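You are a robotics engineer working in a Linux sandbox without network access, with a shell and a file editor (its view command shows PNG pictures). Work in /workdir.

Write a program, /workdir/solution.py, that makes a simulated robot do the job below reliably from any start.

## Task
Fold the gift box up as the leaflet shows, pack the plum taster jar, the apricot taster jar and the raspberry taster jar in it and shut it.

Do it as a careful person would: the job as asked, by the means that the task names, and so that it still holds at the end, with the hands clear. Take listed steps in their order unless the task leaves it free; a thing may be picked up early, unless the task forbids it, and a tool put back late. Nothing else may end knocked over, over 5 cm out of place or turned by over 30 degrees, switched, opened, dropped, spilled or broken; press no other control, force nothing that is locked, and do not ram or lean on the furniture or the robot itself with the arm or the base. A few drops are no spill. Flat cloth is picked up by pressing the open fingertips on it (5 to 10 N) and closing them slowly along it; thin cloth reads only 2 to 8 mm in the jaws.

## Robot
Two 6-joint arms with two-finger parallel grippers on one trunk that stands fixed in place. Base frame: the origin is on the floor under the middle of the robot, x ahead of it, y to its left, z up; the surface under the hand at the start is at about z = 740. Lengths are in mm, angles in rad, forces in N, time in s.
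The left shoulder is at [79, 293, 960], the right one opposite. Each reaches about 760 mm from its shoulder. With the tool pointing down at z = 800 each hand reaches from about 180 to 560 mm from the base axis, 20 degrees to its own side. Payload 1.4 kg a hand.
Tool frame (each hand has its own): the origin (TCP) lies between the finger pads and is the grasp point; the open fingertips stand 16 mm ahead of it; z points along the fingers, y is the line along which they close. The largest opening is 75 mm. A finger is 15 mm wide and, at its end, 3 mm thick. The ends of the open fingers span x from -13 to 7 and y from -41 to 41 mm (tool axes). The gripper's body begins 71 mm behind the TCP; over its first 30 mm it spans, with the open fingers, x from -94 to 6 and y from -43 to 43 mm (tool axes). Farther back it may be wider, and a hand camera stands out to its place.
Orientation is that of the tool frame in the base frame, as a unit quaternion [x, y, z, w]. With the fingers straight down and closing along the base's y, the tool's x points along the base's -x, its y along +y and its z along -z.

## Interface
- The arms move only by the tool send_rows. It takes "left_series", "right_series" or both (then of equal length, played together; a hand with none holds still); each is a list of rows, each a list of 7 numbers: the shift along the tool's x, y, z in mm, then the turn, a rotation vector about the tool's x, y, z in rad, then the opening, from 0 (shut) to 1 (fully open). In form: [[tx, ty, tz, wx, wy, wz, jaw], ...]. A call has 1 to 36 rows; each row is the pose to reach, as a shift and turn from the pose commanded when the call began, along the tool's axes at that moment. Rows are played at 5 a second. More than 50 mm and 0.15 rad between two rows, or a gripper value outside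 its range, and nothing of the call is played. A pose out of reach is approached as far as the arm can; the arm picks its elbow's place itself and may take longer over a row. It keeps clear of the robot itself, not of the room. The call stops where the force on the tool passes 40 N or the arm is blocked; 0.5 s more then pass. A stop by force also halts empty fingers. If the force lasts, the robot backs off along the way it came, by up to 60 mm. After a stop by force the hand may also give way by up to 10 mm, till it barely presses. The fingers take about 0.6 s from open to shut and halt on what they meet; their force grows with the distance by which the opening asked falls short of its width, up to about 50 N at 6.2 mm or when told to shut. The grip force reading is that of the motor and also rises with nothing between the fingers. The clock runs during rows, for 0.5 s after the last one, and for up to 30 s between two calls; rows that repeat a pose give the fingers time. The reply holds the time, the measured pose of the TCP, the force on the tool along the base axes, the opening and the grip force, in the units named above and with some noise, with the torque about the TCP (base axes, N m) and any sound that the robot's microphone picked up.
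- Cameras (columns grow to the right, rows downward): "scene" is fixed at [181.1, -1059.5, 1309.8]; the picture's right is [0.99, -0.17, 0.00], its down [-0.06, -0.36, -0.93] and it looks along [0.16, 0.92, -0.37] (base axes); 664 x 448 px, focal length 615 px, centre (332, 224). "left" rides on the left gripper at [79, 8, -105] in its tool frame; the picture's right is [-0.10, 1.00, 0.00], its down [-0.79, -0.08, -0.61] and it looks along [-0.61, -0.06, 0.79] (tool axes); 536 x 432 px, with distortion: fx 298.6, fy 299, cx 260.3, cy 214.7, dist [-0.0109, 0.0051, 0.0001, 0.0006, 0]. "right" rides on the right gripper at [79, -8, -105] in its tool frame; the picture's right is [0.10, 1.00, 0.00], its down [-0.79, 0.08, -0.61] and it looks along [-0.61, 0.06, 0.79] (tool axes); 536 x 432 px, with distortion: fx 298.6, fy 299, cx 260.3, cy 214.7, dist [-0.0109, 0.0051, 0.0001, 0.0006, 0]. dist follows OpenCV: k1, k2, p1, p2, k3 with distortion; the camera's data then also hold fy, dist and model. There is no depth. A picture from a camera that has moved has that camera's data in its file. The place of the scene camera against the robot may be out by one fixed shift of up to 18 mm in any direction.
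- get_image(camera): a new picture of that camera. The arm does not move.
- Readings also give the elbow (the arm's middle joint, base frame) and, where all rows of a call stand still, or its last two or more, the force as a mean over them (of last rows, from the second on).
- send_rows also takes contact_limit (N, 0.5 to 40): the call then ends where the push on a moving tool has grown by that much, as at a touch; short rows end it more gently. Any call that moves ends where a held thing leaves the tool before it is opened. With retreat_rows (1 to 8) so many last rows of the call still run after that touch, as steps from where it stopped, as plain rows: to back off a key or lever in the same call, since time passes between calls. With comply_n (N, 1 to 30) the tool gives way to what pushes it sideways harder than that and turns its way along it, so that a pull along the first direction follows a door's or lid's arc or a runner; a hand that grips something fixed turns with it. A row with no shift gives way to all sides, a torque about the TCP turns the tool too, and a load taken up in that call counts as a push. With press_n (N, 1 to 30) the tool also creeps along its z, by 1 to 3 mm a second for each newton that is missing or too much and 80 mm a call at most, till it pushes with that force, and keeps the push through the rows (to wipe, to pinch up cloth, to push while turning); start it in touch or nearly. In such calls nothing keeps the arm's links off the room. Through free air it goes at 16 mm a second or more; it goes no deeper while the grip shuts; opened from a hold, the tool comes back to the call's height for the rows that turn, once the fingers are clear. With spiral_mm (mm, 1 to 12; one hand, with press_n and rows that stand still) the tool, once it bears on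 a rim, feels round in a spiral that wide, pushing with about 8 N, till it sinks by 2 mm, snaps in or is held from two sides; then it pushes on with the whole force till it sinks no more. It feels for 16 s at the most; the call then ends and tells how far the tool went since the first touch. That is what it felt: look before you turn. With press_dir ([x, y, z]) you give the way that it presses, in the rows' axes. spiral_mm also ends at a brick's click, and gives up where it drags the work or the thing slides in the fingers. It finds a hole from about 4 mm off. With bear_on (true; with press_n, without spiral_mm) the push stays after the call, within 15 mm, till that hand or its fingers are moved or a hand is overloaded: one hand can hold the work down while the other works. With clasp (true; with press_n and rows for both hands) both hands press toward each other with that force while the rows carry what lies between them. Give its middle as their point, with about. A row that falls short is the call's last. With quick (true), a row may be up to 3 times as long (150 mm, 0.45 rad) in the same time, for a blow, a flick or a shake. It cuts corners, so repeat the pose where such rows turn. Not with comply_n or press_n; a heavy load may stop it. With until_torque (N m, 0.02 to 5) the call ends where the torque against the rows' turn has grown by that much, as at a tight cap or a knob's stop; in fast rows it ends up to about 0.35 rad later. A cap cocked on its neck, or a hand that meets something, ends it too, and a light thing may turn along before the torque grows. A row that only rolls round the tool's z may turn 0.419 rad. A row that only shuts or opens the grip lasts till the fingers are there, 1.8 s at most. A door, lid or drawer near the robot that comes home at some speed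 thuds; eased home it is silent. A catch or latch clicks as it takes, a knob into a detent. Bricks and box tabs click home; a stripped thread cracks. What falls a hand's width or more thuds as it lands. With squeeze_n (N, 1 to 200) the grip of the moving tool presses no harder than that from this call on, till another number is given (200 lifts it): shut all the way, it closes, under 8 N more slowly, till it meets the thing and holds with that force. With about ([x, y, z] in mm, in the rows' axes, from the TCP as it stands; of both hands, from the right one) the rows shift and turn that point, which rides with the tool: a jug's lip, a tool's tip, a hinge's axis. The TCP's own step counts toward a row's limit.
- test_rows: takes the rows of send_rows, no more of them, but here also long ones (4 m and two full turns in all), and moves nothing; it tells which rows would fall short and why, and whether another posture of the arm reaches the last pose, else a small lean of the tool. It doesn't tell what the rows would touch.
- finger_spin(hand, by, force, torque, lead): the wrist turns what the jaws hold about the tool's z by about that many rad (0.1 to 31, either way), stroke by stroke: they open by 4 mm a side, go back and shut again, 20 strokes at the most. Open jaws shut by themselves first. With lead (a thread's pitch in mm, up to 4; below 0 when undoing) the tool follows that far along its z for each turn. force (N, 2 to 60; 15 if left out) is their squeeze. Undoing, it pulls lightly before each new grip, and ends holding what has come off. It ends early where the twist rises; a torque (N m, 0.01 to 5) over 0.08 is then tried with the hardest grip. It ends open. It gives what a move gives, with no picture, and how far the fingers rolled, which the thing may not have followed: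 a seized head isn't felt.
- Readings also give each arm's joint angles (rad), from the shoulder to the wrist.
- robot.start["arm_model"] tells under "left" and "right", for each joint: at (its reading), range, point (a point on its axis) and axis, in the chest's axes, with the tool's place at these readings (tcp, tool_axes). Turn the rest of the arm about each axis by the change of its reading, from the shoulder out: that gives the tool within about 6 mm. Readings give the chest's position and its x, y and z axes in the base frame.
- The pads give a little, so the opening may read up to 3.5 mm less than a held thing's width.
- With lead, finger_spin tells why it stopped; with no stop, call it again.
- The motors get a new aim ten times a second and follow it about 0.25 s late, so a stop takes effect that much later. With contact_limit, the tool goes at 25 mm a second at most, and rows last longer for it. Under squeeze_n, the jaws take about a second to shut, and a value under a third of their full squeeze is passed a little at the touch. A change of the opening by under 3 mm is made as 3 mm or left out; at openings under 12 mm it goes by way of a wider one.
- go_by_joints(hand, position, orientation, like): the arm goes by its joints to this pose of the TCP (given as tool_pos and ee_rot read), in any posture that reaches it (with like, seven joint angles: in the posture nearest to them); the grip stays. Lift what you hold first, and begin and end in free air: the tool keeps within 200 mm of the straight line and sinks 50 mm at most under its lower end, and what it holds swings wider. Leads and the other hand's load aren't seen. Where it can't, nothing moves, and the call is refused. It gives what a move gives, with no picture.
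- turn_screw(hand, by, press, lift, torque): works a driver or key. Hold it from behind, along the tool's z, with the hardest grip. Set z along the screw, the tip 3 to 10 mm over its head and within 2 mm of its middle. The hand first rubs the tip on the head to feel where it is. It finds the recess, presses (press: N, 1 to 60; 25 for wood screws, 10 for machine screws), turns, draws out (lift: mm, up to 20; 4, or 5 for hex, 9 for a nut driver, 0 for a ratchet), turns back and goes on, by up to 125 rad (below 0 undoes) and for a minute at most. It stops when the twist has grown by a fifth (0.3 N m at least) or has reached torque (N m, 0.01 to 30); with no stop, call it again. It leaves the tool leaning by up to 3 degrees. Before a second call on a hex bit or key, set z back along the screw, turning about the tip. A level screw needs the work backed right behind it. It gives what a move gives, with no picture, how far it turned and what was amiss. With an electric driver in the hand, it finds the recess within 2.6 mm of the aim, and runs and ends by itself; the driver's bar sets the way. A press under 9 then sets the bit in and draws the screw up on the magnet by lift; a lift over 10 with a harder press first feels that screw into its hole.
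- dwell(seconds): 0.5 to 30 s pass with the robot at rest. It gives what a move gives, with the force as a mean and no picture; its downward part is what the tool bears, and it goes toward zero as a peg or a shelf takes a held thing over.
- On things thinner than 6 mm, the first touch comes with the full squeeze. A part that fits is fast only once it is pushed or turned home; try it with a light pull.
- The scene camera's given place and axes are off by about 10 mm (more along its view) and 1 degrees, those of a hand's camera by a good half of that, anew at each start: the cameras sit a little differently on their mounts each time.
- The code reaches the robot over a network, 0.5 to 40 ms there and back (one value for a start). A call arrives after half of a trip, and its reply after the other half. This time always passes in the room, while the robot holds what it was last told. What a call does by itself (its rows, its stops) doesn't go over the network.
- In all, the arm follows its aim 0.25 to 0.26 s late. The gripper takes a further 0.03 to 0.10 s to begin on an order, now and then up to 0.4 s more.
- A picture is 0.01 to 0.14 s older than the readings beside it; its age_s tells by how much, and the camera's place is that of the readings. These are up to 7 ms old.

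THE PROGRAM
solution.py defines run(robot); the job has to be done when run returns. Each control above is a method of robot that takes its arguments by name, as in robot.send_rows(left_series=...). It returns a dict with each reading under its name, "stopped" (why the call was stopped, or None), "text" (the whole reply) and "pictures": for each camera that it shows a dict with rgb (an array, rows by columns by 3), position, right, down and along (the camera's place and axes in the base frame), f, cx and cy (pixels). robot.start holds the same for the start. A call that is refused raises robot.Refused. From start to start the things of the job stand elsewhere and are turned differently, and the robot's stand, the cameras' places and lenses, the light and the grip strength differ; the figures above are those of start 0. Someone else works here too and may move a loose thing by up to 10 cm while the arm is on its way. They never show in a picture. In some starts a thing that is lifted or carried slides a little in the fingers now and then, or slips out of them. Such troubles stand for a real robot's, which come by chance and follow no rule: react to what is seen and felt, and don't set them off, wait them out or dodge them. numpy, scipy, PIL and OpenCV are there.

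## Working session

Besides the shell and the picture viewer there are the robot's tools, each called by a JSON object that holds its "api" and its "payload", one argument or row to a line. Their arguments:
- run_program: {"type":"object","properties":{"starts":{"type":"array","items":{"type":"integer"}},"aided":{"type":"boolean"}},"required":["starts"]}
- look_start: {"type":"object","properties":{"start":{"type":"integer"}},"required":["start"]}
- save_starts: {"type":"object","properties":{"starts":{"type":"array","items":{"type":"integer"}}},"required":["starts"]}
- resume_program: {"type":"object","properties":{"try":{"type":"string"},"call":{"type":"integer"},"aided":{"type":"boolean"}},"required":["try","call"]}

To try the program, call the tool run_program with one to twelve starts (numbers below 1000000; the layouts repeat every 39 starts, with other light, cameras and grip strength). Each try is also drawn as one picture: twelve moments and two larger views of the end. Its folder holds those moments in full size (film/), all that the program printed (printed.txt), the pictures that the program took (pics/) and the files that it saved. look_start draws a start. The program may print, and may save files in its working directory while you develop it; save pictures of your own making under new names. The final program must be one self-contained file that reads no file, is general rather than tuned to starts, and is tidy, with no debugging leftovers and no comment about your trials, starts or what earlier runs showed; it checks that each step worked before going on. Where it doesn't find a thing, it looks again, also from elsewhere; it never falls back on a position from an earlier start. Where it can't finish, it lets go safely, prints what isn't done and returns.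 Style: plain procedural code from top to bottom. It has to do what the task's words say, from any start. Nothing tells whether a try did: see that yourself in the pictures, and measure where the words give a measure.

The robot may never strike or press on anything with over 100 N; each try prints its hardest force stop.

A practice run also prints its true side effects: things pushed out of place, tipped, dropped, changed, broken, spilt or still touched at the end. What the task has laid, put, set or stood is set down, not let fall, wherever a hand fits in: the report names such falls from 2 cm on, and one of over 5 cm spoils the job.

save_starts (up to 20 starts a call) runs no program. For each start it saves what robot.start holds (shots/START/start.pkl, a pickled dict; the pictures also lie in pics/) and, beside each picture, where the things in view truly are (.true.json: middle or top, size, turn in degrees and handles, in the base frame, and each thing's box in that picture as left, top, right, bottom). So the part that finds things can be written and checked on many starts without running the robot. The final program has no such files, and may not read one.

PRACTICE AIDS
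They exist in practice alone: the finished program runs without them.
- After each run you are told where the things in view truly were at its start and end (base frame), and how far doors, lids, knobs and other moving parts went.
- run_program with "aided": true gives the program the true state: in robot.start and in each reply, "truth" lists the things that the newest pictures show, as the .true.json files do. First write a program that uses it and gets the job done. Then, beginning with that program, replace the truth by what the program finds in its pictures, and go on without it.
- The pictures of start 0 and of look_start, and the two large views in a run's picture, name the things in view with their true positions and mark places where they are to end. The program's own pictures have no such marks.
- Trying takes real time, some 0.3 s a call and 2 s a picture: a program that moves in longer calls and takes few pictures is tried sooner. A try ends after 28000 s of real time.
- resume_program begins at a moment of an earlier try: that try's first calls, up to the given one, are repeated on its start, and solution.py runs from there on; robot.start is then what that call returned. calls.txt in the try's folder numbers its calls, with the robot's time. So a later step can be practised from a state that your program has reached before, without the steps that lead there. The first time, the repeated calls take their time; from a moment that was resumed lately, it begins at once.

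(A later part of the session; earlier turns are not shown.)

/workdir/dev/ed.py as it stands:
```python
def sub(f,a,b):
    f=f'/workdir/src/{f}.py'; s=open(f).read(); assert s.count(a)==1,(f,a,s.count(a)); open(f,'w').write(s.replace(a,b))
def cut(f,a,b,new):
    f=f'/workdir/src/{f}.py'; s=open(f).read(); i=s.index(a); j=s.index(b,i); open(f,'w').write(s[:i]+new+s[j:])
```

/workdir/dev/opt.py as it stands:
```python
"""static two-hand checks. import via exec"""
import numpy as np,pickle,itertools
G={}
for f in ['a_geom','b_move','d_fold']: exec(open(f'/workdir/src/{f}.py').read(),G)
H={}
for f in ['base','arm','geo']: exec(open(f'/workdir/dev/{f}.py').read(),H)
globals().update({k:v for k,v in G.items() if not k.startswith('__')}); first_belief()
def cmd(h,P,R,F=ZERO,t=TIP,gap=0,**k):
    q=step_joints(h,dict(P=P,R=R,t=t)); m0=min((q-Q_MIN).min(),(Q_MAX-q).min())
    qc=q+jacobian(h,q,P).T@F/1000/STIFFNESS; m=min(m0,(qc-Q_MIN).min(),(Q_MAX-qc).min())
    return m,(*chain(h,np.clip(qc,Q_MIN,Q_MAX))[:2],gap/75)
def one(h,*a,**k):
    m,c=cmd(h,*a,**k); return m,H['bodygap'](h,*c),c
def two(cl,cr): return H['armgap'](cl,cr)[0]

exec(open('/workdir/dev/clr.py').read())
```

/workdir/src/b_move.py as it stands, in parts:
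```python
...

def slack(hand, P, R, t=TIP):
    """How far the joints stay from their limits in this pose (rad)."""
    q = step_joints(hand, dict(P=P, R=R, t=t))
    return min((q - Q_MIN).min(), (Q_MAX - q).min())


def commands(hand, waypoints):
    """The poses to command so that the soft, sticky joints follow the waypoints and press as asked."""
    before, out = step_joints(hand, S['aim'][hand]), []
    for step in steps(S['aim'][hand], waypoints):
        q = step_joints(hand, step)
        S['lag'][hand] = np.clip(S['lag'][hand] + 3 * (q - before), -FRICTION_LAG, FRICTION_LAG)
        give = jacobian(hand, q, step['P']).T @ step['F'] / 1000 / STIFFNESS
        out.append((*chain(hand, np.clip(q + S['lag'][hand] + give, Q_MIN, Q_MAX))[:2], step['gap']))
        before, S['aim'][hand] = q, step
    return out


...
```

```bash
cd /workdir; cat src/e_side.py src/f_lid.py
```

```text
def carry_box(hand, goal):
    """Takes the box by its front wall and slides it to the goal."""
    start, grip, turned = S['x'][BOX], V(-40 * SIDE[hand], -57, 28), wrap(goal[2] - S['x'][2])
    pitch = np.interp(start[0], (340, 400), (3, 18)) if abs(turned) > 45 else 0
    R = rz(start[2] - 90 + 90 * SIDE[hand])
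    go(hand, *over_lid(hand)[:2 if pitch else 0], to(on_box(*grip) + 70 * UP, R @ tool(0, pitch), 50, ZERO, TIP, v=45), to(on_box(*grip)), to())
    go(hand, to(gap=0, n=4), squeeze_n=20); st('gripped', hand)
    way = []
    for u in (1 - np.cos(np.linspace(.3, np.pi, 20))) / 2:
        x, y = start[:2] + (goal - start)[:2] * u ** 2
        way.append(to(placed((x, y, start[2] + turned * u), grip + UP), rz(turned * u) @ R @ tool(0, pitch * (1 - u))))
    go(hand, *way, to(n=2)); st('turned', hand)
    go(hand, to(gap=50, n=3), to(S['aim'][hand]['P'] + 70 * UP), to(spot(hand, -90, 120, 150), v=35), rest(hand), squeeze_n=200)
    S['x'][BOX] = goal


def turn_box():
    """Sets the box with its lid away from the robot, so that each hand has one of its sides."""
    goal, hand = V(max(412, S['near'] + 85), -15, -90), lid_hand()
    for _ in range(3):
        if off_by(goal) < 22:
            break
        attempt(carry_box, hand, goal)
    return off_by(goal) < 45


def fold_ear(hand, wall):
    name, s, d = f'{hand} {wall} ear', SIDE[hand], 1 if wall == 'back' else -1

    def sweep(a, force):
        tilt = max(0, a - 100) * .2 * d + 13 * (d > 0)
        return to(**face(name, -s * np.interp(a, (30, 90), (137, 133)), d * np.interp(a, (90, 170), (77, 68)), -6, a, force),
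                  R=work_axes() @ tool(-90 * s, tilt, -s * np.interp(a, (40, 110), (53, 45))))

    P = face(name, -s * 137, d * 77, -22, fold(name))['P']
    go(hand, to(P + push(hand, 0, 60, 50), sweep(0, 0)['R'], 0, ZERO, TIP, v=45), to(P),
       *[sweep(a, 1.4) for a in range(-10, 171, 15)], to(n=2)); st('ear', hand)
    go(hand, *[sweep(a, 0) for a in (145, 125, 105, 85, 65)], to(spot(hand, 0, 190, 80), v=35))


def fold_side_ears(hand, walls):
    for wall in walls:
        fold_ear(hand, wall)


def draw_walls_in(hand):
    """Sets the front and back walls upright: the fingers' edges press on both ears and draw them together."""
    R = work_axes() @ rz(-5 * SIDE[hand]) @ tool(90 * SIDE[hand], 0, -52 * SIDE[hand])
    go(hand, to(spot(hand, 0, 190, 110), leaning(hand, 10, 45)), to(spot(hand, 0, 150, 100), R, 70, t=V(-19, 0, -3), v=45))
    for wide in (72, 62):
        go(hand, to(spot(hand, 0, 99, 70), gap=wide, n=2), to(), to(spot(hand, 0, 99, 50), v=5), to(F=-7 * UP),
           to(spot(hand, 0, 99, 45), gap=30, n=7), to()); st('in', hand)
        go(hand, to(F=ZERO), to(spot(hand, 0, 99, 70)))
    go(hand, to(spot(hand, 0, 170, 100), v=35), to(spot(hand, 0, 190, 110), leaning(hand, 10, 45), t=TIP), rest(hand))


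def hold_box(hand, force=16):
    hold(hand, -8, 45, leaning(hand, 22, 12), force)


def leave_box(hand):
    return [to(F=ZERO), to(spot(hand, -14, 45, 90), v=30), to(spot(hand, -60, 130, 150), v=45), rest(hand)]


def raise_side(hand):
    go(hand, *wedge(hand, 0, 204)); st('under', hand)
    go(hand, *[to(**arc(hand, 0, 98.3, a, r, 110), v=30) for a, r in (
        (3, 97), (8, 96), (15, 95), (24, 94), (34, 93), (45, 92), (56, 92), (67, 92), (78, 92), (90, 92))]); st('97', hand)
    go(hand, to(F=ZERO), *[to(**arc(hand, 0, 98.3, a, r), v=40) for a, r in ((75, 96), (60, 102), (48, 110), (45, 150))],
       to(spot(hand, 0, 260, 140), t=TIP, v=35))


def on_side(hand, out, z, gap, lean, outward=0, up=0, **pace):
    """The waypoint of the inner finger's tip, with the jaws astride a side wall."""
    return to(spot(hand, -2, out, z), leaning(hand, 22, lean), gap, push(hand, 0, outward, up), inner_tip(hand, gap), **pace)


def roll_side(hand):
    """One finger rolls the wall top and the inner wall over the ears; the other ends behind the outer wall."""
    finger, clicks = functools.partial(on_side, hand), S['clicks']
    go(hand, to(spot(hand, 0, 250, 70), leaning(hand, 10, 55), 0, ZERO, TIP, v=45), finger(180, 25, 0, 62, v=30),
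       finger(162, 31, 0, 62), finger(152, 44, 0, 60, -1, 1), finger(137, 58, 10, 58, -1.2, .8),
       finger(120, 66, 20, 58, -1.4), finger(102, 68, 30, 58, -1.8, -.5), finger(97, 68, 32, 58, -6, -2, n=3),
       finger(91, 66, 32, 58, -6, -5, n=2), finger(87, 61, 32, 58, -4, -9, n=2))
    go(hand, finger(83, 53, 32, 58, -3, -20, n=3), to(n=3)); st('ridge', hand)
    for _ in range(3):
        if S['clicks'] > clicks:
            break
        go(hand, finger(82, 53, 34, 50, -2, -7), finger(76, 50, 36, 36, -1, -5), finger(70, 43, 38, 20, 0, -4),
           finger(69, 32, 38, 8, .5, -3), finger(74, 24, 30, 0, 1, -3), finger(82, 22, 20, 0, 0, -1)); st('c', hand)
        slide_tabs_home(hand)
        go(hand, finger(84, 36, 17, 4, -1.5), finger(82, 48, 22, 28, -2), finger(82, 58, 32, 58, -2.5)); st('back', hand)
        press_wall_top(hand)
    leave_side(hand)


def press_wall_top(hand):
    go(hand, on_side(hand, 80, 60, 42, 58, -2), on_side(hand, 80, 51, 42, 58, -3, -20, n=3), to(n=3)); st('set', hand)


def leave_side(hand):
    go(hand, to(F=ZERO), to(spot(hand, -10, 115, 95)), to(spot(hand, -10, 190, 110), v=40))


def level_wall_top(hand):
    go(hand, on_side(hand, 190, 110, 42, 58, v=45), on_side(hand, 105, 85, 42, 58, v=30), on_side(hand, 82, 70, 42, 58))
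    press_wall_top(hand)
    leave_side(hand)


def slide_tabs_home(hand):
    """Pinches the double wall lightly and slides down it, which takes the inner wall along till its tabs click."""
    clicks = S['clicks']
    for gap in (8, 8.2, 7.8, 8.4, 8):
        go(hand, to(spot(hand, -2, 95, 36), gap=gap, F=ZERO, t=V(-8, 0, 4)), to(n=4)); st(f"pinch {S['reply'][hand + '_finger_force']}", hand)
        if S['reply'][hand + '_finger_force'] < 22:
            go(hand, to(F=-14 * UP), to(spot(hand, 4, 95, 33), F=-26 * UP, n=4), to(n=2)); st('slid', hand)
            go(hand, to(spot(hand, -2, 95, in_box(at(hand))[2] + 4), F=ZERO))
        open_jaws(hand, 15); st('open', hand)
        if S['clicks'] > clicks:
            break
        go(hand, to(spot(hand, -2, 95, 36), v=8))


def prise_side(hand):
    attempt(prise, hand, 0, 150, 213.2, 23, 42, expect={f'{hand} top': 1, f'{hand} inner': 14})


def with_box_held(hand, action, *args):
    hold_box(OTHER[hand]); st('hold', OTHER[hand])
    action(hand, *args)
    move({hand: [rest(hand)], OTHER[hand]: leave_box(OTHER[hand])})


def fold_ears():
    for hand in HANDS:
        for _ in range(3):
            if edge_height(f'{hand} inner') < 7:
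                prise_side(hand)
    for hand in HANDS:
        for _ in range(3):
            walls = [wall for wall in ('front', 'back') if fold(f'{hand} {wall} ear') < 65]
            if walls:
                attempt(with_box_held, hand, fold_side_ears, walls, expect={f'{hand} {wall} ear': 83 for wall in walls})
    for least in (90, 79, 76):
        if min(fold('front'), fold('back')) < least:
            attempt(draw_walls_in, 'right', expect={'front': 86, 'back': 85})
    return min(fold(name) for name in CREASES if 'ear' in name) > 55


def fold_side(hand):
    names = [f'{hand} outer', f'{hand} top', f'{hand} inner']
    for _ in range(7):
        clicks = S['clicks']
        if fold(names[0]) >= 28:
            attempt(with_box_held, hand, roll_side, expect=lambda: dict(zip(names, (90, 90, 88) if S['clicks'] > clicks else (70, 50, 20))))
        elif edge_height(names[2]) >= 7:
            attempt(with_box_held, hand, raise_side, expect=dict(zip(names, (40, 3, 8))))
        else:
            prise_side(hand)
        if S['clicks'] > clicks and fold(names[0]) > 80:
            S['latched'].update({names[1]: 93, names[2]: 87, f'{hand} front ear': 90, f'{hand} back ear': 90})
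            attempt(with_box_held, hand, level_wall_top)
            return True
    return False


def fold_sides():
    return fold_side('right') and fold_side('left')


# ---------------------------------------------------------------- packing

# The jars' places in the box (x, y), which leave the tuck room behind the front wall, and the fingers' pitch there.
SEATS = {(0, 17): 42, (-38, -22): 30, (38, -22): 30}
SEAT_HEIGHT = GRIP_HEIGHT + 3


def seat_axes(hand, seat):
    return leaning(hand, SEATS[seat], 0, -8 * np.sign(seat[0]) * SIDE[hand])


def way_in(hand, seat):
    return [to(spot(hand, -25, 135, SEAT_HEIGHT + 68), seat_axes(hand, seat), v=40), to(on_box(seat[0], -25, SEAT_HEIGHT + 68), v=40)]


def leave_seat(hand, seat):
    open_jaws(hand, 51); st('open', hand)
    move({hand: [to(on_box(seat[0], seat[1] - 6, SEAT_HEIGHT + 25), v=12), to(on_box(seat[0], -35, 105)),
                 to(spot(hand, -40, 190, 130), v=45), rest(hand)]})


def pack(hand, jar, others, seat):
    """Takes a jar from the table and sets it down in the box."""
    jar, beside = pick(hand, jar, SEATS[seat]), spot(hand, -25, 185, 0)
    if jar is None:
        return
    lift = carrying_height(jar, beside, others)
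    if carry(hand, jar, [to(jar + lift * UP, F=UP), to(beside + lift * UP, seat_axes(hand, seat), v=40), to(beside + (SEAT_HEIGHT + 55) * UP),
                         *way_in(hand, seat), to(on_box(*seat, SEAT_HEIGHT + 42)), *set_down(on_box(*seat, SEAT_HEIGHT))]):
        leave_seat(hand, seat)
    else:
        back_off(hand)


def reseat(jar, seat):
    """Takes a jar that stands in the box and moves it to its seat."""
    hand, P = 'left' if seat[0] < 0 else 'right', on_box(jar[0], jar[1], SEAT_HEIGHT + 2)
    go(hand, to(spot(hand, -40, 190, 130), seat_axes(hand, seat), 54, ZERO, ZERO, v=45), *way_in(hand, seat))
    if grasp(hand, P, seat_axes(hand, seat)):
        move({hand: [to(P + 4 * UP, F=UP), to(on_box(*seat, SEAT_HEIGHT + 6), v=5), *set_down(on_box(*seat, SEAT_HEIGHT))[1:]]}, carrying=True)
        move({hand: [to(F=ZERO)]})
    leave_seat(hand, seat)


def seated(jars):
    """Which of the jars in the box is at which seat."""
    seats = min(itertools.permutations(SEATS, len(jars)), key=lambda seats: sum(norm(jar[:2] - seat) ** 2 for jar, seat in zip(jars, seats)))
    return dict(zip(seats, jars))


def pack_jars():
    S['packed'], reseats = {}, 0
    for _ in range(10):
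        astray = [seat for seat, jar in S['packed'].items() if jar[1] < -26 or norm(jar[:2] - seat) > 18]
        free = [seat for seat in SEATS if seat not in S['packed']]
        if astray and reseats < 3:
            reseats += 1
            views = attempt(reseat, S['packed'][astray[0]], astray[0])
        elif free:
            jars = jars_on_table(len(free))
            go_to_rest()
            if not jars:
                break
            hands = [hand_for(jar) for jar in jars]
            hand = max(HANDS, key=hands.count)
            jars.sort(key=lambda jar: distance(hand, jar) + 1000 * (hand_for(jar) != hand))
            if distance(hand, jars[0]) < 345:
                views = attempt(park, jars[0], jars[1:])
            else:
                views = attempt(pack, hand, jars[0], jars[1:], min(free, key=lambda seat: (seat[1] < 0, seat[0] * SIDE[hand])))
        else:
            break
        S['packed'] = seated(jars_in_box(views)); st(f"packed {[(k, v[:2]) for k, v in S['packed'].items()]}".replace('array',''))
    return len(S['packed']) == 3


# ---------------------------------------------------------------- the lid

def over_jar(hand, back, z):
    x, y, _ = S['packed'][-38 * SIDE[hand], -22]
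    return on_box(x, y - back, z)


def hold_jar(hand):
    go(hand, to(spot(hand, -70, 150, 150), leaning(hand, 22, 18, -90), 0, ZERO, TIP, v=45), to(spot(hand, -50, 45, 120), v=45),
       to(over_jar(hand, 3, 62)), *touch_down(over_jar(hand, 0, 40), 16))


def leave_jar(hand):
    return [to(F=ZERO), to(over_jar(hand, 3, 62)), to(spot(hand, -50, 45, 120), v=35), to(spot(hand, -70, 150, 150), v=45), rest(hand)]


def fold_wing(hand):
    name, s = f'{hand} wing', SIDE[hand]

    def sweep(a, force):
        return to(**face(name, -s * np.interp(a, (50, 110), (126, 121)), 151, np.interp(a, (-10, 20, 80, 130), (-6, 0, 0, -6)), a, force),
                  R=work_axes() @ tool(-s * np.interp(a, (40, 110), (68, 90)), np.interp(a, (40, 100, 170), (0, 13, 30)),
                                       -s * np.interp(a, (40, 110), (55, 45))))

    P = face(name, -s * 126, 151, -24, fold(name))['P']
    go(hand, to(P + push(hand, -60, 120, 20), sweep(0, 0)['R'], 0, ZERO, TIP, v=45), to(P + push(hand, 0, 60, 10), v=35), to(P),
       *[sweep(a, 2.8) for a in range(-10, 51, 10)]); st('50', hand)
    go(hand, *[sweep(a, 2.8) for a in range(60, 181, 15)], to(n=2)); st('wing', hand)
    go(hand, *[sweep(a, 0) for a in (145, 125, 105, 85, 65)], to(spot(hand, 0, 190, 110), v=35))


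def on_tuck(hand, lid, tuck, r, z=1.5):
    angles = S['x'][FOLDS]
    angles[[CREASES.index('lid'), CREASES.index('tuck')]] = lid, tuck
    R, t = folded(angles)['tuck']
    return on_box(*(R @ V(-38 * SIDE[hand], 213.7 + r, z) + t))


def across_lid(hand, pitch, lean):
    """The jaws close at right angles to the lid's creases."""
    return work_axes() @ ry(-pitch) @ tool(-90 * SIDE[hand], 0, -lean * SIDE[hand])


def front_tip(hand, gap):
    return TIP - V(0, SIDE[hand] * gap / 2, 0)


def pinch_tuck(hand):
    """Takes the tuck by its faces and folds it as far as the wrist goes."""
    def grip(lid, tuck, r, **pace):
        return to(on_tuck(hand, lid, tuck, r), across_lid(hand, lid + tuck, 20), **pace)

    lid, tuck = fold('lid'), fold('tuck')
    go(hand, to(spot(hand, -20, 150, 250), across_lid(hand, lid + tuck, 20), 40, ZERO, TIP, v=45), grip(lid, tuck, 80, v=35), grip(lid, tuck, 24), to())
    go(hand, to(gap=0, n=4), squeeze_n=30); st('pinch', hand)
    if opening(hand) < .8:
        raise Halted
    r = 24 - (at(hand) - S['aim'][hand]['P']) @ across_lid(hand, lid + tuck, 0)[:, 2]
    go(hand, to(F=-4 * UP), *[grip(lid + (2 - lid) * u, tuck + (81 - tuck) * u, r) for u in np.linspace(0, 1, 7)[1:]], to()); st('folded', hand)


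def take_fold(hand):
    """The front finger takes the tuck over from the other hand and bends it on; the jaws close on the fold."""
    def bend(tuck, force, gap, z=-1, **pace):
        return to(on_tuck(hand, 3, tuck, 32, z), across_lid(hand, -6, 38), gap, push(hand, .25, 0, -1) * force, front_tip(hand, gap), **pace)

    def tell(tag): st(f"{tag} {S['reply'][hand + '_finger_force']}", hand)
    other = OTHER[hand]
    go(hand, to(spot(hand, 20, 170, 240), across_lid(hand, 0, 38), 46, ZERO, TIP, v=45), bend(80, 0, 46, -40, v=35), bend(80, 0, 46, -8),
       bend(82, 0, 46), bend(88, 5.5, 46), to()); tell('on')
    open_jaws(other, 24)
    go(other, to(S['aim'][other]['P'] - 45 * S['aim'][other]['R'][:, 2], F=ZERO), to(spot(other, -60, 170, 200), v=45), viewpoint(other, 0)); tell('alone')
    go(hand, bend(104, 5.5, 46, n=3), bend(106, 5.5, 29, n=5), to()); tell('closed')
    force = np.clip(5.5 + .4 * (at(hand) - S['aim'][hand]['P'])[2], 3, 5)
    go(hand, bend(122, force, 29, n=3), to()); tell('v')


def on_lid(hand, angle, gap=29, moment=0, inward=0, radius=79, off=0, pitch=None, **pace):
    """The waypoint of the back finger on the lid at this angle, turning it and pushing toward its hinge."""
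    s, c = sincos(angle)
    outward, onward = push(hand, -s, 0, c), push(hand, -c, 0, -s)
    return to(spot(hand, 54, 38, 56.5) + radius * outward - off * onward, across_lid(hand, max(-6, angle - 21) if pitch is None else pitch, 38),
              gap, onward * moment / radius - outward * inward, front_tip(hand, -gap), **pace)


def grip_fold(hand):
    """Where the tuck stays bent by itself, the jaws come down over the fold and close on it."""
    def tell(tag): st(f"{tag} {S['reply'][hand + '_finger_force']}", hand)
    lid, half = fold('lid'), 90 - fold('tuck') / 2
    gap, pitch = min(75, 66 * sincos(half)[0] + 14), max(-6, lid - half)
    there = on_lid(hand, lid, gap, radius=74, off=7, pitch=pitch)
    go(OTHER[hand], viewpoint(OTHER[hand], 0))
    go(hand, to(spot(hand, 0, 170, 240), there['R'], gap, ZERO, TIP, v=45), dict(there, P=there['P'] + 60 * UP, v=35), there, to()); tell('over')
    go(hand, on_lid(hand, lid, gap - 12, 0, 2.5, 74, 2, pitch, n=3), on_lid(hand, min(lid + 8, 46), 29, 0, 3.5, 76, n=8), to()); tell('v')


def lead_in(hand):
    """Swings the lid down by its fold till the tuck's end is behind the front wall, and presses it shut."""
    def reached():
        p, R = hand_pose(hand)
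        y, z = in_box(p + R @ front_tip(hand, -29))[1:] - V(54, 56.5)
        return np.hypot(y, z), np.degrees(np.arctan2(-y, z))

    def tell(tag): st(f"{tag} {S['reply'][hand + '_finger_force']}", hand)

    (radius, angle), moment = reached(), 180
    inward = np.clip(5 + .25 * (radius - 86), 3.5, 5.5); tell(f'r{radius:.0f} in{inward:.1f}')
    for _ in range(14):
        goal = min(angle + 12, 72)
        go(hand, on_lid(hand, goal, 29, moment, inward * np.interp(goal, (20, 65), (1, .45)), v=5), to())
        if reached()[1] > 30:
            loosen([*BOX, FOLD['lid'], FOLD['tuck']], V(5, 5, 2, 8, 12), [*S['x'][BOX], reached()[1], 130])
            hits = fit_box([snap(OTHER[hand])], S['x'], (16, 10, 6, 3, 2)); st(f"look {hits} {S['x'][:3]} {fold('lid'):.0f} {fold('tuck'):.0f}")
        radius, angle = reached(); tell(f'{goal:.0f} {angle:.0f} r{radius:.0f} m{moment:.0f}')
        if angle < 55 and not 55 < radius < 92:
            raise Halted
        if angle > 68:
            break
        moment = np.clip(moment + 8 * (goal - angle - 2), 100, 300)
        inward = np.clip(inward + .1 * (radius - 78), 3.5, 5.5)
    go(hand, to(spot(hand, -15, 38, 78), across_lid(hand, 15, 38), 55, -3 * UP, front_tip(hand, -55), n=4)); tell('opened')
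    go(hand, to(spot(hand, -20, 38, 57), v=5), to(F=-10 * UP), to(n=3)); st('shut', hand)
    go(hand, to(F=ZERO), to(spot(hand, -30, 40, 130)), rest(hand))


def shut_lid(hand):
    if fold('lid') + fold('tuck') < 85:
        pinch_tuck(OTHER[hand])
        take_fold(hand)
    else:
        grip_fold(hand)
    lead_in(hand)


def fold_wing_held(hand):
    hold_jar(OTHER[hand]); st('hold', OTHER[hand])
    fold_wing(hand)
    move({hand: [rest(hand)], OTHER[hand]: leave_jar(OTHER[hand])})


def fold_wings():
    for hand in HANDS[::-1]:
        for least in (80, 76, 72):
            if fold(f'{hand} wing') < least:
                attempt(fold_wing_held, hand, expect={f'{hand} wing': 89, 'lid': 0, 'tuck': 15})
    return min(fold('left wing'), fold('right wing')) > 68


def shut_box():
    for _ in range(3):
        attempt(shut_lid, 'right', expect={'lid': 90, 'tuck': 88})
        if fold('lid') > 76:
            return True
    return False


# ---------------------------------------------------------------- the job

STEPS = [(find_everything, 'finding the blank'), (clear_the_room, 'finding the three jars and setting them aside'),
         (place_blank, 'placing the blank'), (raise_long_walls, 'raising the front and back walls'), (turn_box, 'turning the box'),
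         (fold_ears, 'folding the ears in'), (fold_sides, 'rolling the side walls over'), (pack_jars, 'packing the jars'),
         (fold_wings, "folding the lid's wings"), (shut_box, 'shutting the lid')]


def run(robot):
    wake(robot)
    left_to_do = list(STEPS)
    try:
        while left_to_do:
            st(f'=== {left_to_do[0][0].__name__}')
            if not left_to_do[0][0]():
                break
            del left_to_do[0]
    except Lost:
        print('The box is out of sight.')
        go_to_rest()
    except robot.Refused as refusal:
        print('A move was refused:', refusal)
        withdraw()
    print('Not done: ' + ', '.join(name for _, name in left_to_do) if left_to_do else 'The box is folded, packed and shut.')
```

```bash
cd /workdir; cat src/c_see.py; cat mkfinal.py; cat mk2
```

```text
# ---------------------------------------------------------------- seeing

def lens(picture):
    return dict(C=V(*picture['position']), R=V(picture['right'], picture['down'], picture['along']).T,
                f=V(picture['f'], picture.get('fy', picture['f'])), c=V(picture['cx'], picture['cy']),
                d=V(*picture.get('dist', np.zeros(5))))


def project(cam, P):
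    q = (P - cam['C']) @ cam['R']
    x, y = q[..., 0] / np.maximum(q[..., 2], 5), q[..., 1] / np.maximum(q[..., 2], 5)
    k1, k2, p1, p2, k3 = cam['d']
    r = np.minimum(x * x + y * y, 3)
    g = 1 + r * (k1 + r * (k2 + r * k3))
    u = np.stack([x * g + 2 * p1 * x * y + p2 * (r + 2 * x * x), y * g + p1 * (r + 2 * y * y) + 2 * p2 * x * y], -1)
    return np.clip(u * cam['f'] + cam['c'], -4000, 4000)


def sample(image, u, outside=0):
    w = u.reshape(-1, u.shape[-2], 2).astype(np.float32)
    out = cv2.remap(image, w[..., 0], w[..., 1], cv2.INTER_LINEAR, borderMode=cv2.BORDER_CONSTANT, borderValue=outside)
    return out.reshape(u.shape[:-1] + image.shape[2:])


def normals(cam, P, T):
    u = project(cam, P)
    t = unit(project(cam, P + T) - u)
    return u, np.stack([t[:, 1], -t[:, 0]], 1)


def find_steps(level, inside, outside, u, n, reach):
    """Along each normal, the offset at which a run of `inside` pixels turns into one of `outside` pixels."""
    s = np.arange(-reach - 4, reach + 4.1, .5)
    L, A, B = (sample(image, u[:, None] + n[:, None] * s[:, None]) for image in (level, inside, outside))
    k, rows = np.arange(8, len(s) - 8), np.arange(len(u))
    fits = (A[:, k - 4] + A[:, k - 6] + A[:, k - 8]) * (B[:, k + 4] + B[:, k + 6] + B[:, k + 8]) > 4.5
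    score = fits * np.maximum(L[:, k - 2] - L[:, k + 2], 0) * (1 - .4 * np.abs(s[k]) / reach)
    near = k[score.argmax(1)][:, None] + np.arange(-4, 5)
    w = np.maximum(L[rows[:, None], near - 1] - L[rows[:, None], near + 1], 0) ** 2 + 1e-9
    return (w * s[near]).sum(1) / w.sum(1), score.max(1) > 0


def solve(residual, x, prior, cov, free, scale):
    """A robust Gauss-Newton step on the free values of x; gives x, its covariance and the residuals."""
    r0 = residual(x)
    J = np.zeros((len(r0), len(x)))
    for i in free:
        J[:, i] = (residual(x + 1e-5 * (np.arange(len(x)) == i)) - r0) / 1e-5
    root = np.linalg.cholesky(cov)
    A, r, r0 = J @ root, r0, r0 + J @ (prior - x)
    for _ in range(4):
        w = 1 / (scale ** 2 + r * r)
        inverse = np.linalg.inv(A.T @ (A * w[:, None]) + np.eye(len(x)))
        u = -inverse @ (A.T @ (w * r0))
        r = r0 + A @ u
    return prior + root @ u, root @ inverse @ root.T, r


def finger_outline(gap):
    g, P, T = gap / 2, [], []
    back = V((2, g + 27.5, -50), (2, g + 19.1, -30), (2, g + 10, -9.5), (2, g + 7.7, 2), (2, g + 5.6, 13))
    end = V((3.3, g + 3.4, 16.6), (3.3, g + 1, 16.6))
    pad = V((1, g, 13.6), (-6.2, g, 12.7), (-16.7, g, .9), (-21.4, g, -5.3), (-31.7, g, -20.5))
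    for line, step in ((back, 3), (end, .4), (pad, 2.5)):
        p, t = along(line, step)
        P += [p, p * [1, -1, 1]]
        T += [-t, t * [1, -1, 1]]
    return np.vstack(P), np.vstack(T)


def fit_mount(picture, p, R, gap):
    """A hand camera's place in the tool frame: as given, and as the outline of the open fingers shows it."""
    cam = lens(picture)
    cam.update(C=(cam['C'] - p) @ R, R=R.T @ cam['R'])

    def moved(v):
        return dict(cam, C=cam['C'] + v[:3], R=turn(v[3:]) @ cam['R'])

    light = cv2.GaussianBlur(picture['rgb'].max(2).astype(np.float32), (0, 0), .8)
    P, T = finger_outline(gap)
    n = normals(cam, P, T)[1][::3]
    shifts = np.stack(np.meshgrid(*[np.arange(-21, 22, 1.5)] * 3), -1).reshape(-1, 1, 3)
    u = project(cam, P[::3] - shifts)
    contrast = sample(np.log(light + 5), u + 4 * n, 0) - sample(np.log(light + 5), u - 4 * n, 9)
    v = np.r_[shifts[np.clip(contrast, -.3, .6).mean(1).argmax(), 0], 0, 0, 0]
    u, n = normals(moved(v), P, T)
    limit = np.sqrt(np.median(sample(light, u[None] + 5 * n)) * np.median(sample(light, u[None] - 5 * n)))
    dark = (light < limit).astype(np.float32)
    for reach in (6, 3, 2):
        u, n = normals(moved(v), P, T)
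        s, good = find_steps(-light, dark, 1 - dark, u, n, reach)
        seen = u + n * s[:, None]
        v = solve(lambda w: ((project(moved(w), P) - seen) * n).sum(1)[good], v, np.zeros(6),
                  np.diag([900] * 3 + [4e-5] * 3), range(6), reach / 2)[0]
    return cam, moved(v)


def colours(rgb):
    """Which pixels are card and which table, judged against the table's green in this picture."""
    image = cv2.GaussianBlur(rgb.astype(np.float32), (0, 0), 1.) + 3
    a, b = np.log(image[..., 0] / image[..., 1]), np.log(image[..., 2] / image[..., 1])
    lit = image[..., 1] > 28
    green, brown = lit & (a - .35 * b < .045) & (a + b < -.15), lit & (a - .35 * b > .25)
    if green.mean() > .03:
        a0, b0 = np.median(a[green]), np.median(b[green])
    elif brown.any():
        a0, b0 = np.median(a[brown]) - .36, np.median(b[brown]) + .19
    else:
        a0, b0 = -.12, -.24
    a, b = a - a0, b - b0
    table = lit & (a < .12) & (a > -.15) & (np.abs(b) < .14) & (a + b < .17)
    card = lit & (a > .24) & (a < .62) & (b < -.08) & (b > -.5)
    return dict(level=image[..., 0] - image[..., 1] * np.exp(a0 + .18), card=card.astype(np.float32),
                table=table.astype(np.float32), jam=cv2.blur(np.float32(a + np.maximum(b, 0) > .42), (5, 5)))


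def snap(camera):
    """A new picture, with its colours and what is needed to place its camera."""
    return view_of(camera, S['robot'].get_image(camera=camera)['pictures'][camera])


def view_of(camera, picture):
    view = dict(colours(picture['rgb']), camera=camera, rgb=picture['rgb'], lens=lens(picture))
    if camera in HANDS:
        given, fitted = S['mount'][camera]
        R = view['lens']['R'] @ given['R'].T
        view.update(q=joints_for(camera, view['lens']['C'] - R @ given['C'], R), lens=fitted)
    return view


def camera_of(view, x):
    """The view's camera in the base frame, as the values x have it."""
    cam, e = view['lens'], x[ERRORS[view['camera']]]
    if view['camera'] == 'scene':
        return dict(cam, C=cam['C'] + e[:3], R=turn(e[3:]) @ cam['R'])
    p, R = true_pose(view['camera'], view['q'], x)
    M = R @ turn(e[12:15])
    return dict(cam, C=p + R @ TIP + M @ (cam['C'] - TIP), R=M @ cam['R'])


def camera_on_box(view, x):
    cam, axes = camera_of(view, x), rz(x[2])
    return dict(cam, C=(cam['C'] - V(x[0], x[1], TABLE)) @ axes, R=axes.T @ cam['R'])


def card_mask(cam, frames, shape):
    """Where the box covers a picture of twice the size."""
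    mask = np.zeros((shape[0] * 2, shape[1] * 2), np.uint8)
    for name, (R, t) in frames.items():
        a, b = (np.round(project(cam, (OUTLINES[name] + z * UP) @ R.T + t) * 8 + 2).astype(np.int32) for z in (0, 3))
        for polygon in [a, b] + [np.array([a[i], a[i + 1], b[i + 1], b[i]]) for i in range(len(a) - 1)]:
            cv2.fillPoly(mask, [polygon], 1, shift=2)
    return mask


def silhouette(cam, angles, shape):
    """The rims' points on the box's silhouette: place on the blank, pixel, outward normal and panel."""
    frames = folded(angles)
    mask, out = card_mask(cam, frames, shape), []
    for i, (name, (R, t)) in enumerate(frames.items()):
        P, T = RIMS[name]
        u, n = normals(cam, P @ R.T + t, T @ R.T)
        n *= np.sign(((project(cam, (P + np.cross(T, UP)) @ R.T + t) - u) * n).sum(1))[:, None]
        top = project(cam, (P + 3 * UP) @ R.T + t)
        upper = ((top - u) * n).sum(1) > 0
        P, u = P + np.outer(upper, 3 * UP), np.where(upper[:, None], top, u)
        covered = sample(mask, np.array([u + 2 * n, u + 4 * n]) * 2 + .5, 1).any(0)
        ahead = (P @ R.T + t - cam['C']) @ cam['R'][:, 2] > 25
        out.append(np.c_[P, u, n, np.full(len(P), i)][ahead & ~covered])
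    out = np.vstack(out)
    return out[:, :3], out[:, 3:5], out[:, 5:7], out[:, 7].astype(int)


def rim_errors(view, x, P, owner, seen, n):
    R, t = (np.array(part)[owner] for part in zip(*folded(x[FOLDS]).values()))
    return ((project(camera_on_box(view, x), np.einsum('nij,nj->ni', R, P) + t) - seen) * n).sum(1)


def fit_box(views, x, reaches):
    """Moves the belief, beginning at x, till the box's silhouette lies on the card's edges; counts the points that do."""
    free = np.concatenate([BOX, FOLDS] + [ERRORS[view['camera']] for view in views])
    for view in views:
        if view['camera'] in HANDS:
            loosen(ERRORS[view['camera']][15:], PLAY, 0)
    for reach in reaches:
        edges = []
        for view in views:
            P, u, n, owner = silhouette(camera_on_box(view, x), x[FOLDS], view['card'].shape)
            if len(P):
                s, good = find_steps(view['level'], view['card'], view['table'], u, n, reach)
                edges.append((view, P[good], owner[good], (u + n * s[:, None])[good], n[good]))
        if sum(len(edge[1]) for edge in edges) < 15:
            return 0
        x, cov, r = solve(lambda y: np.concatenate([rim_errors(view, y, *edge) for view, *edge in edges]),
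                          x, S['x'], S['cov'], free, max(reach / 3, 1.5))
    S['x'], S['cov'] = x, cov
    return int((np.abs(r) < 1.5).sum())


def evidence(view):
    """At half size, what each pixel costs if the box covers it: table speaks against it, card over the table for it."""
    cam = camera_of(view, S['x'])
    v, u = np.mgrid[:view['card'].shape[0]:2, :view['card'].shape[1]:2]
    rays = np.dstack([(np.dstack([u, v]) - cam['c']) / cam['f'], np.ones(u.shape)]) @ cam['R'].T
    hit = cam['C'] + rays * ((TABLE - cam['C'][2]) / np.minimum(rays[..., 2:], -1e-3))
    over_table = (hit[..., 0] > S['near']) & (hit[..., 0] < S['far']) & (np.abs(hit[..., 1]) < 750)
    return cam, 1.5 * view['table'][::2, ::2] - view['card'][::2, ::2] * over_table


def misfit(proofs, x):
    panels = [(OUTLINES[name] + 1.5 * UP) @ R.T + t for name, (R, t) in folded(x[FOLDS]).items()]
    corners, ends = np.vstack(panels) @ rz(x[2]).T + V(x[0], x[1], TABLE), np.cumsum([len(panel) for panel in panels])
    cost = 0
    for cam, price in proofs:
        mask = np.zeros(price.shape, np.uint8)
        for polygon in np.split(np.round(project(cam, corners) * 2).astype(np.int32), ends[:-1]):
            cv2.fillPoly(mask, [polygon], 1, shift=2)
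        cost += price[mask > 0].sum()
    return cost


def match_pose(proofs, x, step):
    """Shifts and turns the box in ever smaller steps to where it covers card and no table."""
    best = misfit(proofs, x)
    while step > 1.5:
        trials = [x + sign * size * (np.arange(len(x)) == i) for i, size in enumerate((step, step, step / 2.5)) for sign in (-1, 1)]
        costs = [misfit(proofs, trial) for trial in trials]
        if min(costs) < best:
            x, best = trials[np.argmin(costs)], min(costs)
        else:
            step /= 2
    return x


def match_fold(proofs, x, name):
    """Tries all angles of a crease; where the pictures do not tell, it stays near the believed one."""
    changes = np.arange(-120, 121, 4)
    changes = changes[(fold(name) + changes > -25) & (fold(name) + changes < 135)]
    trials = [np.where(np.arange(len(x)) == FOLD[name], fold(name) + change, x) for change in changes]
    return trials[np.argmin([misfit(proofs, trial) for trial in trials] + 6 * np.sqrt(np.abs(changes)))]


def calibrate_by(view):
    """Learns from one view of the flat blank, whose camera may still be far off."""
    return fit_box([view], match_pose([evidence(view)], S['x'], 16), (20, 12, 6, 3, 2))


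def find_blank(views):
    proofs = [evidence(view) for view in views]
    starts = [np.r_[V(400, 0) - (rz(yaw) @ HUB)[:2], yaw, S['x'][3:]] for yaw in range(0, 360, 30)]
    best = min((match_pose(proofs, x, 48) for x in starts), key=lambda x: misfit(proofs, x))
    loosen(BOX, V(25, 25, 5), best[BOX])
    return sum(calibrate_by(view) for view in views)


def find_box(views, expected):
    """Finds the box's pose and all its angles; `expected` has the angles that the last step should have left."""
    for name, angle in expected.items():
        S['x'][FOLD[name]] = angle
    proofs, x = [evidence(view) for view in views], S['x']
    for step in (24, 4):
        x = match_pose(proofs, x, step)
        for name in expected:
            x = match_fold(proofs, x, name)
    loosen(BOX, V(6, 6, 3), x[BOX])
    for name, i in FOLD.items():
        loosen(i, 7 if name in expected else 3 if abs(x[i]) > 4 and name not in S['latched'] else .7, S['latched'].get(name, x[i]))
    return fit_box(views, S['x'], (10, 6, 3, 2))


def grid(centre, half, step):
    x, y = np.mgrid[-half[0]:half[0] + 1:step, -half[1]:half[1] + 1:step]
    return np.dstack([x + centre[0], y + centre[1], np.full(x.shape, TABLE)])


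ROOM = grid((500, 0), (400, 700), 5)


def cell(points):
    index = np.round((points[..., :2] - ROOM[0, 0, :2]) / 5).astype(int)
    return np.clip(index[..., 0], 0, ROOM.shape[0] - 1), np.clip(index[..., 1], 0, ROOM.shape[1] - 1)


def map_table(views, blank=True):
    """Finds the table's near edge and how far each place of it lies from what stands at its back."""
    free = np.uint8(sum(sample(view['table'], project(camera_of(view, S['x']), ROOM)) for view in views) > .5)
    free = cv2.morphologyEx(free, cv2.MORPH_OPEN, np.ones((3, 3)))
    S['near'], S['far'] = ROOM[np.argmax(free.mean(1) > .12), 0, 0], 700
    if blank:
        for outline in OUTLINES.values():
            cv2.fillPoly(free, [np.int32(cell(V(*[on_box(*point) for point in outline]))).T[:, ::-1].copy()], 1)
        free = cv2.morphologyEx(free, cv2.MORPH_CLOSE, np.ones((15, 15)))
        S['free'], blocked = free, (free == 0) & (ROOM[..., 0] > 480) & (np.abs(ROOM[..., 1]) < 300)
        blocked[-1] = True
        S['room'], S['far'] = 5 * cv2.distanceTransform(np.uint8(~blocked), cv2.DIST_L2, 5), ROOM[blocked][:, 0].min()


def jar_scores(views, places):
    """How well a jar fits at each place of a grid: neither table nor box where it would stand, and these all round it."""
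    step = places[1, 0, 0] - places[0, 0, 0]
    r = np.linalg.norm(grid((0, 0), (30, 30), step)[..., :2], axis=2)
    disc, ring, score = np.float32(r < 21 - step / 2), np.float32((r > 22 + step / 2) & (r <= 30)), 0
    for view in views:
        box = card_mask(camera_on_box(view, S['x']), folded(S['x'][FOLDS]), view['card'].shape)[::2, ::2]
        ground = np.maximum(view['table'], view['card'] * cv2.dilate(box, np.ones((7, 7))))
        cuts = [project(camera_of(view, S['x']), places + z * UP) for z in (2, 19, 36)]
        thing, jam, bare, around = (cv2.filter2D(sum(sample(image, u) for u in cuts) / 3, -1, shape / shape.sum()) for image, shape
                                    in ((1 - ground, disc), (view['jam'] * (1 - ground), disc), (ground, disc), (ground, ring)))
        score = score + thing * around * np.minimum(3 * jam, 1) - bare / 2
    return score


def peaks(score, places, least, apart):
    """Up to three places that score more than `least` and lie so far apart, the best first."""
    found = []
    while score.max() > least and len(found) < 3:
        found.append(places.reshape(-1, 3)[score.argmax()])
        score = score * (np.linalg.norm(places - found[-1], axis=2) > apart)
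    return found


def find_jars(rounds):
    """The places where jars seem to stand on the table in any of these rounds of views."""
    possible = (np.abs(in_box(ROOM)) > V(120, 76, 1)).any(2) & (ROOM[..., 0] > S['near'] + 10) & (S['room'] > 15)
    return peaks(np.max([jar_scores(views, ROOM) for views in rounds], axis=0) * possible, ROOM, .3, 60)


def cap_scores(view, places):
    """How well the checked cap of an upright jar fits over each place of a millimetre grid."""
    blue = sample(view['rgb'][..., 2].astype(np.float32), project(camera_of(view, S['x']), places + JAR_HEIGHT * UP))
    xx, xy, yy = (cv2.Sobel(cv2.GaussianBlur(np.log(blue + 15), (0, 0), 1.1), -1, i, 2 - i) for i in (2, 1, 0))
    white_spots = np.clip(-(xx + yy) / 2 - np.hypot((xx - yy) / 2, xy), 0, .4) / .4
    r = np.linalg.norm(grid((0, 0), (25, 25), 1)[..., :2], axis=2)
    disc, ring = np.float32(r < 20), np.float32((r > 20) & (r < 25))
    return cv2.filter2D(white_spots, -1, disc / disc.sum() - .3 * ring / ring.sum())


def find_jar_near(view, place):
    places = grid(place, (150, 150), 1)
    jars = peaks(cap_scores(view, places) * (S['room'][cell(places)] > 15), places, .06, 40)
    return min(jars, key=lambda jar: norm(jar - place), default=None)


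def jars_in_box(views):
    """The places, in the box's frame, of the jars that the hands' cameras see standing in it."""
    places = grid((0, 0), (95, 60), 1) * LEVEL
    score = np.mean([cap_scores(view, on_box(0, 0, 3) + places @ box_axes().T) for view in views if view['camera'] in HANDS], axis=0)
    return peaks(score * (np.abs(places) < V(72, 36, 1)).all(2), places, .045, 38)


def viewpoint(hand, number):
    """Poses from which a hand's camera sees the box; the other hand can be at its own of the same number."""
    ahead, out, z, yaw, lean = ((-72, 180, 215, -66, 13), (-120, 150, 190, -35, 10), (0, 190, 190, -90, 8))[number % 3]
    centre = V(np.clip(S['x'][0], 370, 430), np.clip(S['x'][1], -60, 60), TABLE)
    return to(centre + V(ahead, out * SIDE[hand], z), rz(yaw * SIDE[hand]) @ tool(0, lean), 75, ZERO, TIP, v=45)


def pictures_from(waypoints):
    move({hand: [waypoints[hand], to()] for hand in HANDS})
    return [snap(camera) for camera in ('scene', *HANDS)]


def go_to_rest():
    """After a stop the commanded poses are known only roughly; going by the joints sets them anew."""
    move({hand: [rest(hand)] for hand in HANDS})
    for hand in HANDS if S['adrift'] else ():
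        swing(hand, rest(hand)['P'], DOWN)
    S['adrift'] = False


def survey(expected={}):
    """Looks at the box with all three cameras, from other places if it does not show well; gives the views."""
    belief = S['x'], S['cov']
    for number in range(3):
        S['x'], S['cov'] = map(np.copy, belief)
        views = pictures_from({hand: viewpoint(hand, number) for hand in HANDS})
        if find_box(views, expected) > 200:
            go_to_rest()
            return views
    raise Lost


def attempt(action, *args, expect={}):
    """Does one thing to the box, withdraws if a move of it is stopped, and looks at what has come of it."""
    try:
        action(*args)
    except Halted:
        withdraw()
    return survey(expect() if callable(expect) else expect)


def pictures_of_table(number):
    pitch, yaw, out = ((25, 0, 330), (-4, 0, 330), (12, 25, 320), (8, -20, 300))[number]
    return pictures_from({hand: to(V(290 + pitch, out * SIDE[hand], 940 + pitch), rz(yaw * SIDE[hand]) @ tool(0, pitch), 75, ZERO, TIP, v=45)
                          for hand in HANDS})


def jars_on_table(count):
    rounds = []
    for number in range(4):
        rounds.append(pictures_of_table(number))
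        jars = find_jars(rounds)
        if len(jars) >= count:
            break
    return jars[:count]


def find_everything():
    """Finds the blank and the free table, and learns the cameras' and the arms' errors on the way."""
    views = [view_of(camera, S['robot'].start['pictures'][camera]) for camera in ('scene', *HANDS)]
    for hand in HANDS:
        swing(hand, rest(hand)['P'], DOWN)
    for number in range(3):
        views += pictures_of_table(number)
        map_table(views, False)
        if find_blank(views[-6:]) > 300:
            views += pictures_from({hand: viewpoint(hand, 0) for hand in HANDS})
            found = find_box(views[-3:], {}) > 100
            map_table(views)
            return found
    return False


def calibrate():
    """Each hand looks at the flat blank in several postures, which tells the errors of its joints."""
    for hand in HANDS:
        s, hub = SIDE[hand], on_box(*HUB)
        for offset, R in [(V(-20, s * 90, 170), tool(0, 10, 0)), (V(20, s * 30, 110), tool(-s * 90, 15, -s * 25)),
                          (V(-40, s * 130, 100), tool(s * 15, 0, s * 15)), (V(30, s * 20, 70), tool(-s * 30, 30, 0))]:
            move({hand: [to(hub + offset, R, v=45), to()]})
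            calibrate_by(snap(hand))
        move({hand: [to(hub + V(0, s * 100, 190), tool(0, 20), v=45), rest(hand)]})
"""builds the final solution.py from src without the dev prints"""
import re,ast,subprocess
s=''.join(open(f'/workdir/src/{f}.py').read() for f in 'a_geom b_move c_see d_prep d_fold e_side f_lid'.split())
out=[]
for l in s.split('\n'):
    if re.match(r'\s*(def tell|st\(|tell\()',l): continue
    l=re.sub(r'; (st|tell)\(.*$','',l); l=l.replace('hits = fit_box','fit_box'); out.append(l)
s='\n'.join(out); s=re.sub(r'\n\n\n+(?=    )','\n\n',s); s=re.sub(r'\n{4,}','\n\n\n',s)
open('/workdir/solution.py','w').write(s); t=ast.parse(s)
names={n.id for n in ast.walk(t) if isinstance(n,ast.Name) and isinstance(n.ctx,ast.Load)}
top=[n.name for n in t.body if isinstance(n,(ast.FunctionDef,ast.ClassDef))]+[x.id for n in t.body if isinstance(n,ast.Assign) for g in n.targets for x in ast.walk(g) if isinstance(x,ast.Name)]
print('unused',[n for n in top if n not in names and n!='run'],'debug',names&{'st','tell'},'lines',s.count('\n'),'longest',max(map(len,out)))
#!/bin/bash
cd /workdir; cat src/a_geom.py src/b_move.py src/c_see.py src/d_prep.py src/d_fold.py src/e_side.py src/f_lid.py $(for f in "$@"; do echo src/$f.py; done) > solution.py; python3 -m py_compile solution.py
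```

```bash
cd /workdir; python3 - <<'E'
exec(open('dev/ed.py').read())
cut('src/b_move.py','def slack(','def commands(','')
E
grep -n "slack" src/*.py dry*.py dev/opt.py | head; sed -n 28,40p src/b_move.py; ./mk2 dbg; cp -r src bak/src080
```

```text
src/b_move.py:46:def slack(hand, P, R, t=TIP):
    a, out = dict(start), []
    for w in waypoints:
        if w['t'] is not None:
            a.update(P=a['P'] + a['R'] @ (w['t'] - a['t']), t=w['t'])
        b = {key: a[key] if w[key] is None else w[key] for key in a}
        spin = turn_vector(a['R'].T @ b['R'])
        n = int(np.ceil(max(w['n'], norm(b['P'] - a['P']) / w['v'], norm(spin) / .12, norm(b['F'] - a['F']) / 4) - 1e-6))
        for u in np.arange(1, n + 1) / n:
            out.append({key: a[key] + (b[key] - a[key]) * u for key in ('P', 'gap', 'F', 't')})
            out[-1]['R'] = a['R'] @ turn(spin * u)
        a = b
    return out
Traceback (most recent call last):
  File "<stdin>", line 2, in <module>
  File "<string>", line 4, in cut
FileNotFoundError: [Errno 2] No such file or directory: '/workdir/src/src/b_move.py.py'
```

```bash
cd /workdir; cat dev/ed.py; python3 - <<'E'
exec(open('dev/ed.py').read())
cut('b_move','def slack(','def commands(','')
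E
grep -n "slack" src/*.py dry*.py dev/opt.py | head; sed -n 40,52p src/b_move.py; ./mk2 dbg; rm -rf bak/src080; cp -r src bak/src080
```

```text
def sub(f,a,b):
    f=f'/workdir/src/{f}.py'; s=open(f).read(); assert s.count(a)==1,(f,a,s.count(a)); open(f,'w').write(s.replace(a,b))
def cut(f,a,b,new):
    f=f'/workdir/src/{f}.py'; s=open(f).read(); i=s.index(a); j=s.index(b,i); open(f,'w').write(s[:i]+new+s[j:])


def step_joints(hand, step):
    return joints_to_read(hand, step['P'] - step['R'] @ step['t'], step['R'])


def commands(hand, waypoints):
    """The poses to command so that the soft, sticky joints follow the waypoints and press as asked."""
    before, out = step_joints(hand, S['aim'][hand]), []
    for step in steps(S['aim'][hand], waypoints):
        q = step_joints(hand, step)
        S['lag'][hand] = np.clip(S['lag'][hand] + 3 * (q - before), -FRICTION_LAG, FRICTION_LAG)
        give = jacobian(hand, q, step['P']).T @ step['F'] / 1000 / STIFFNESS
```

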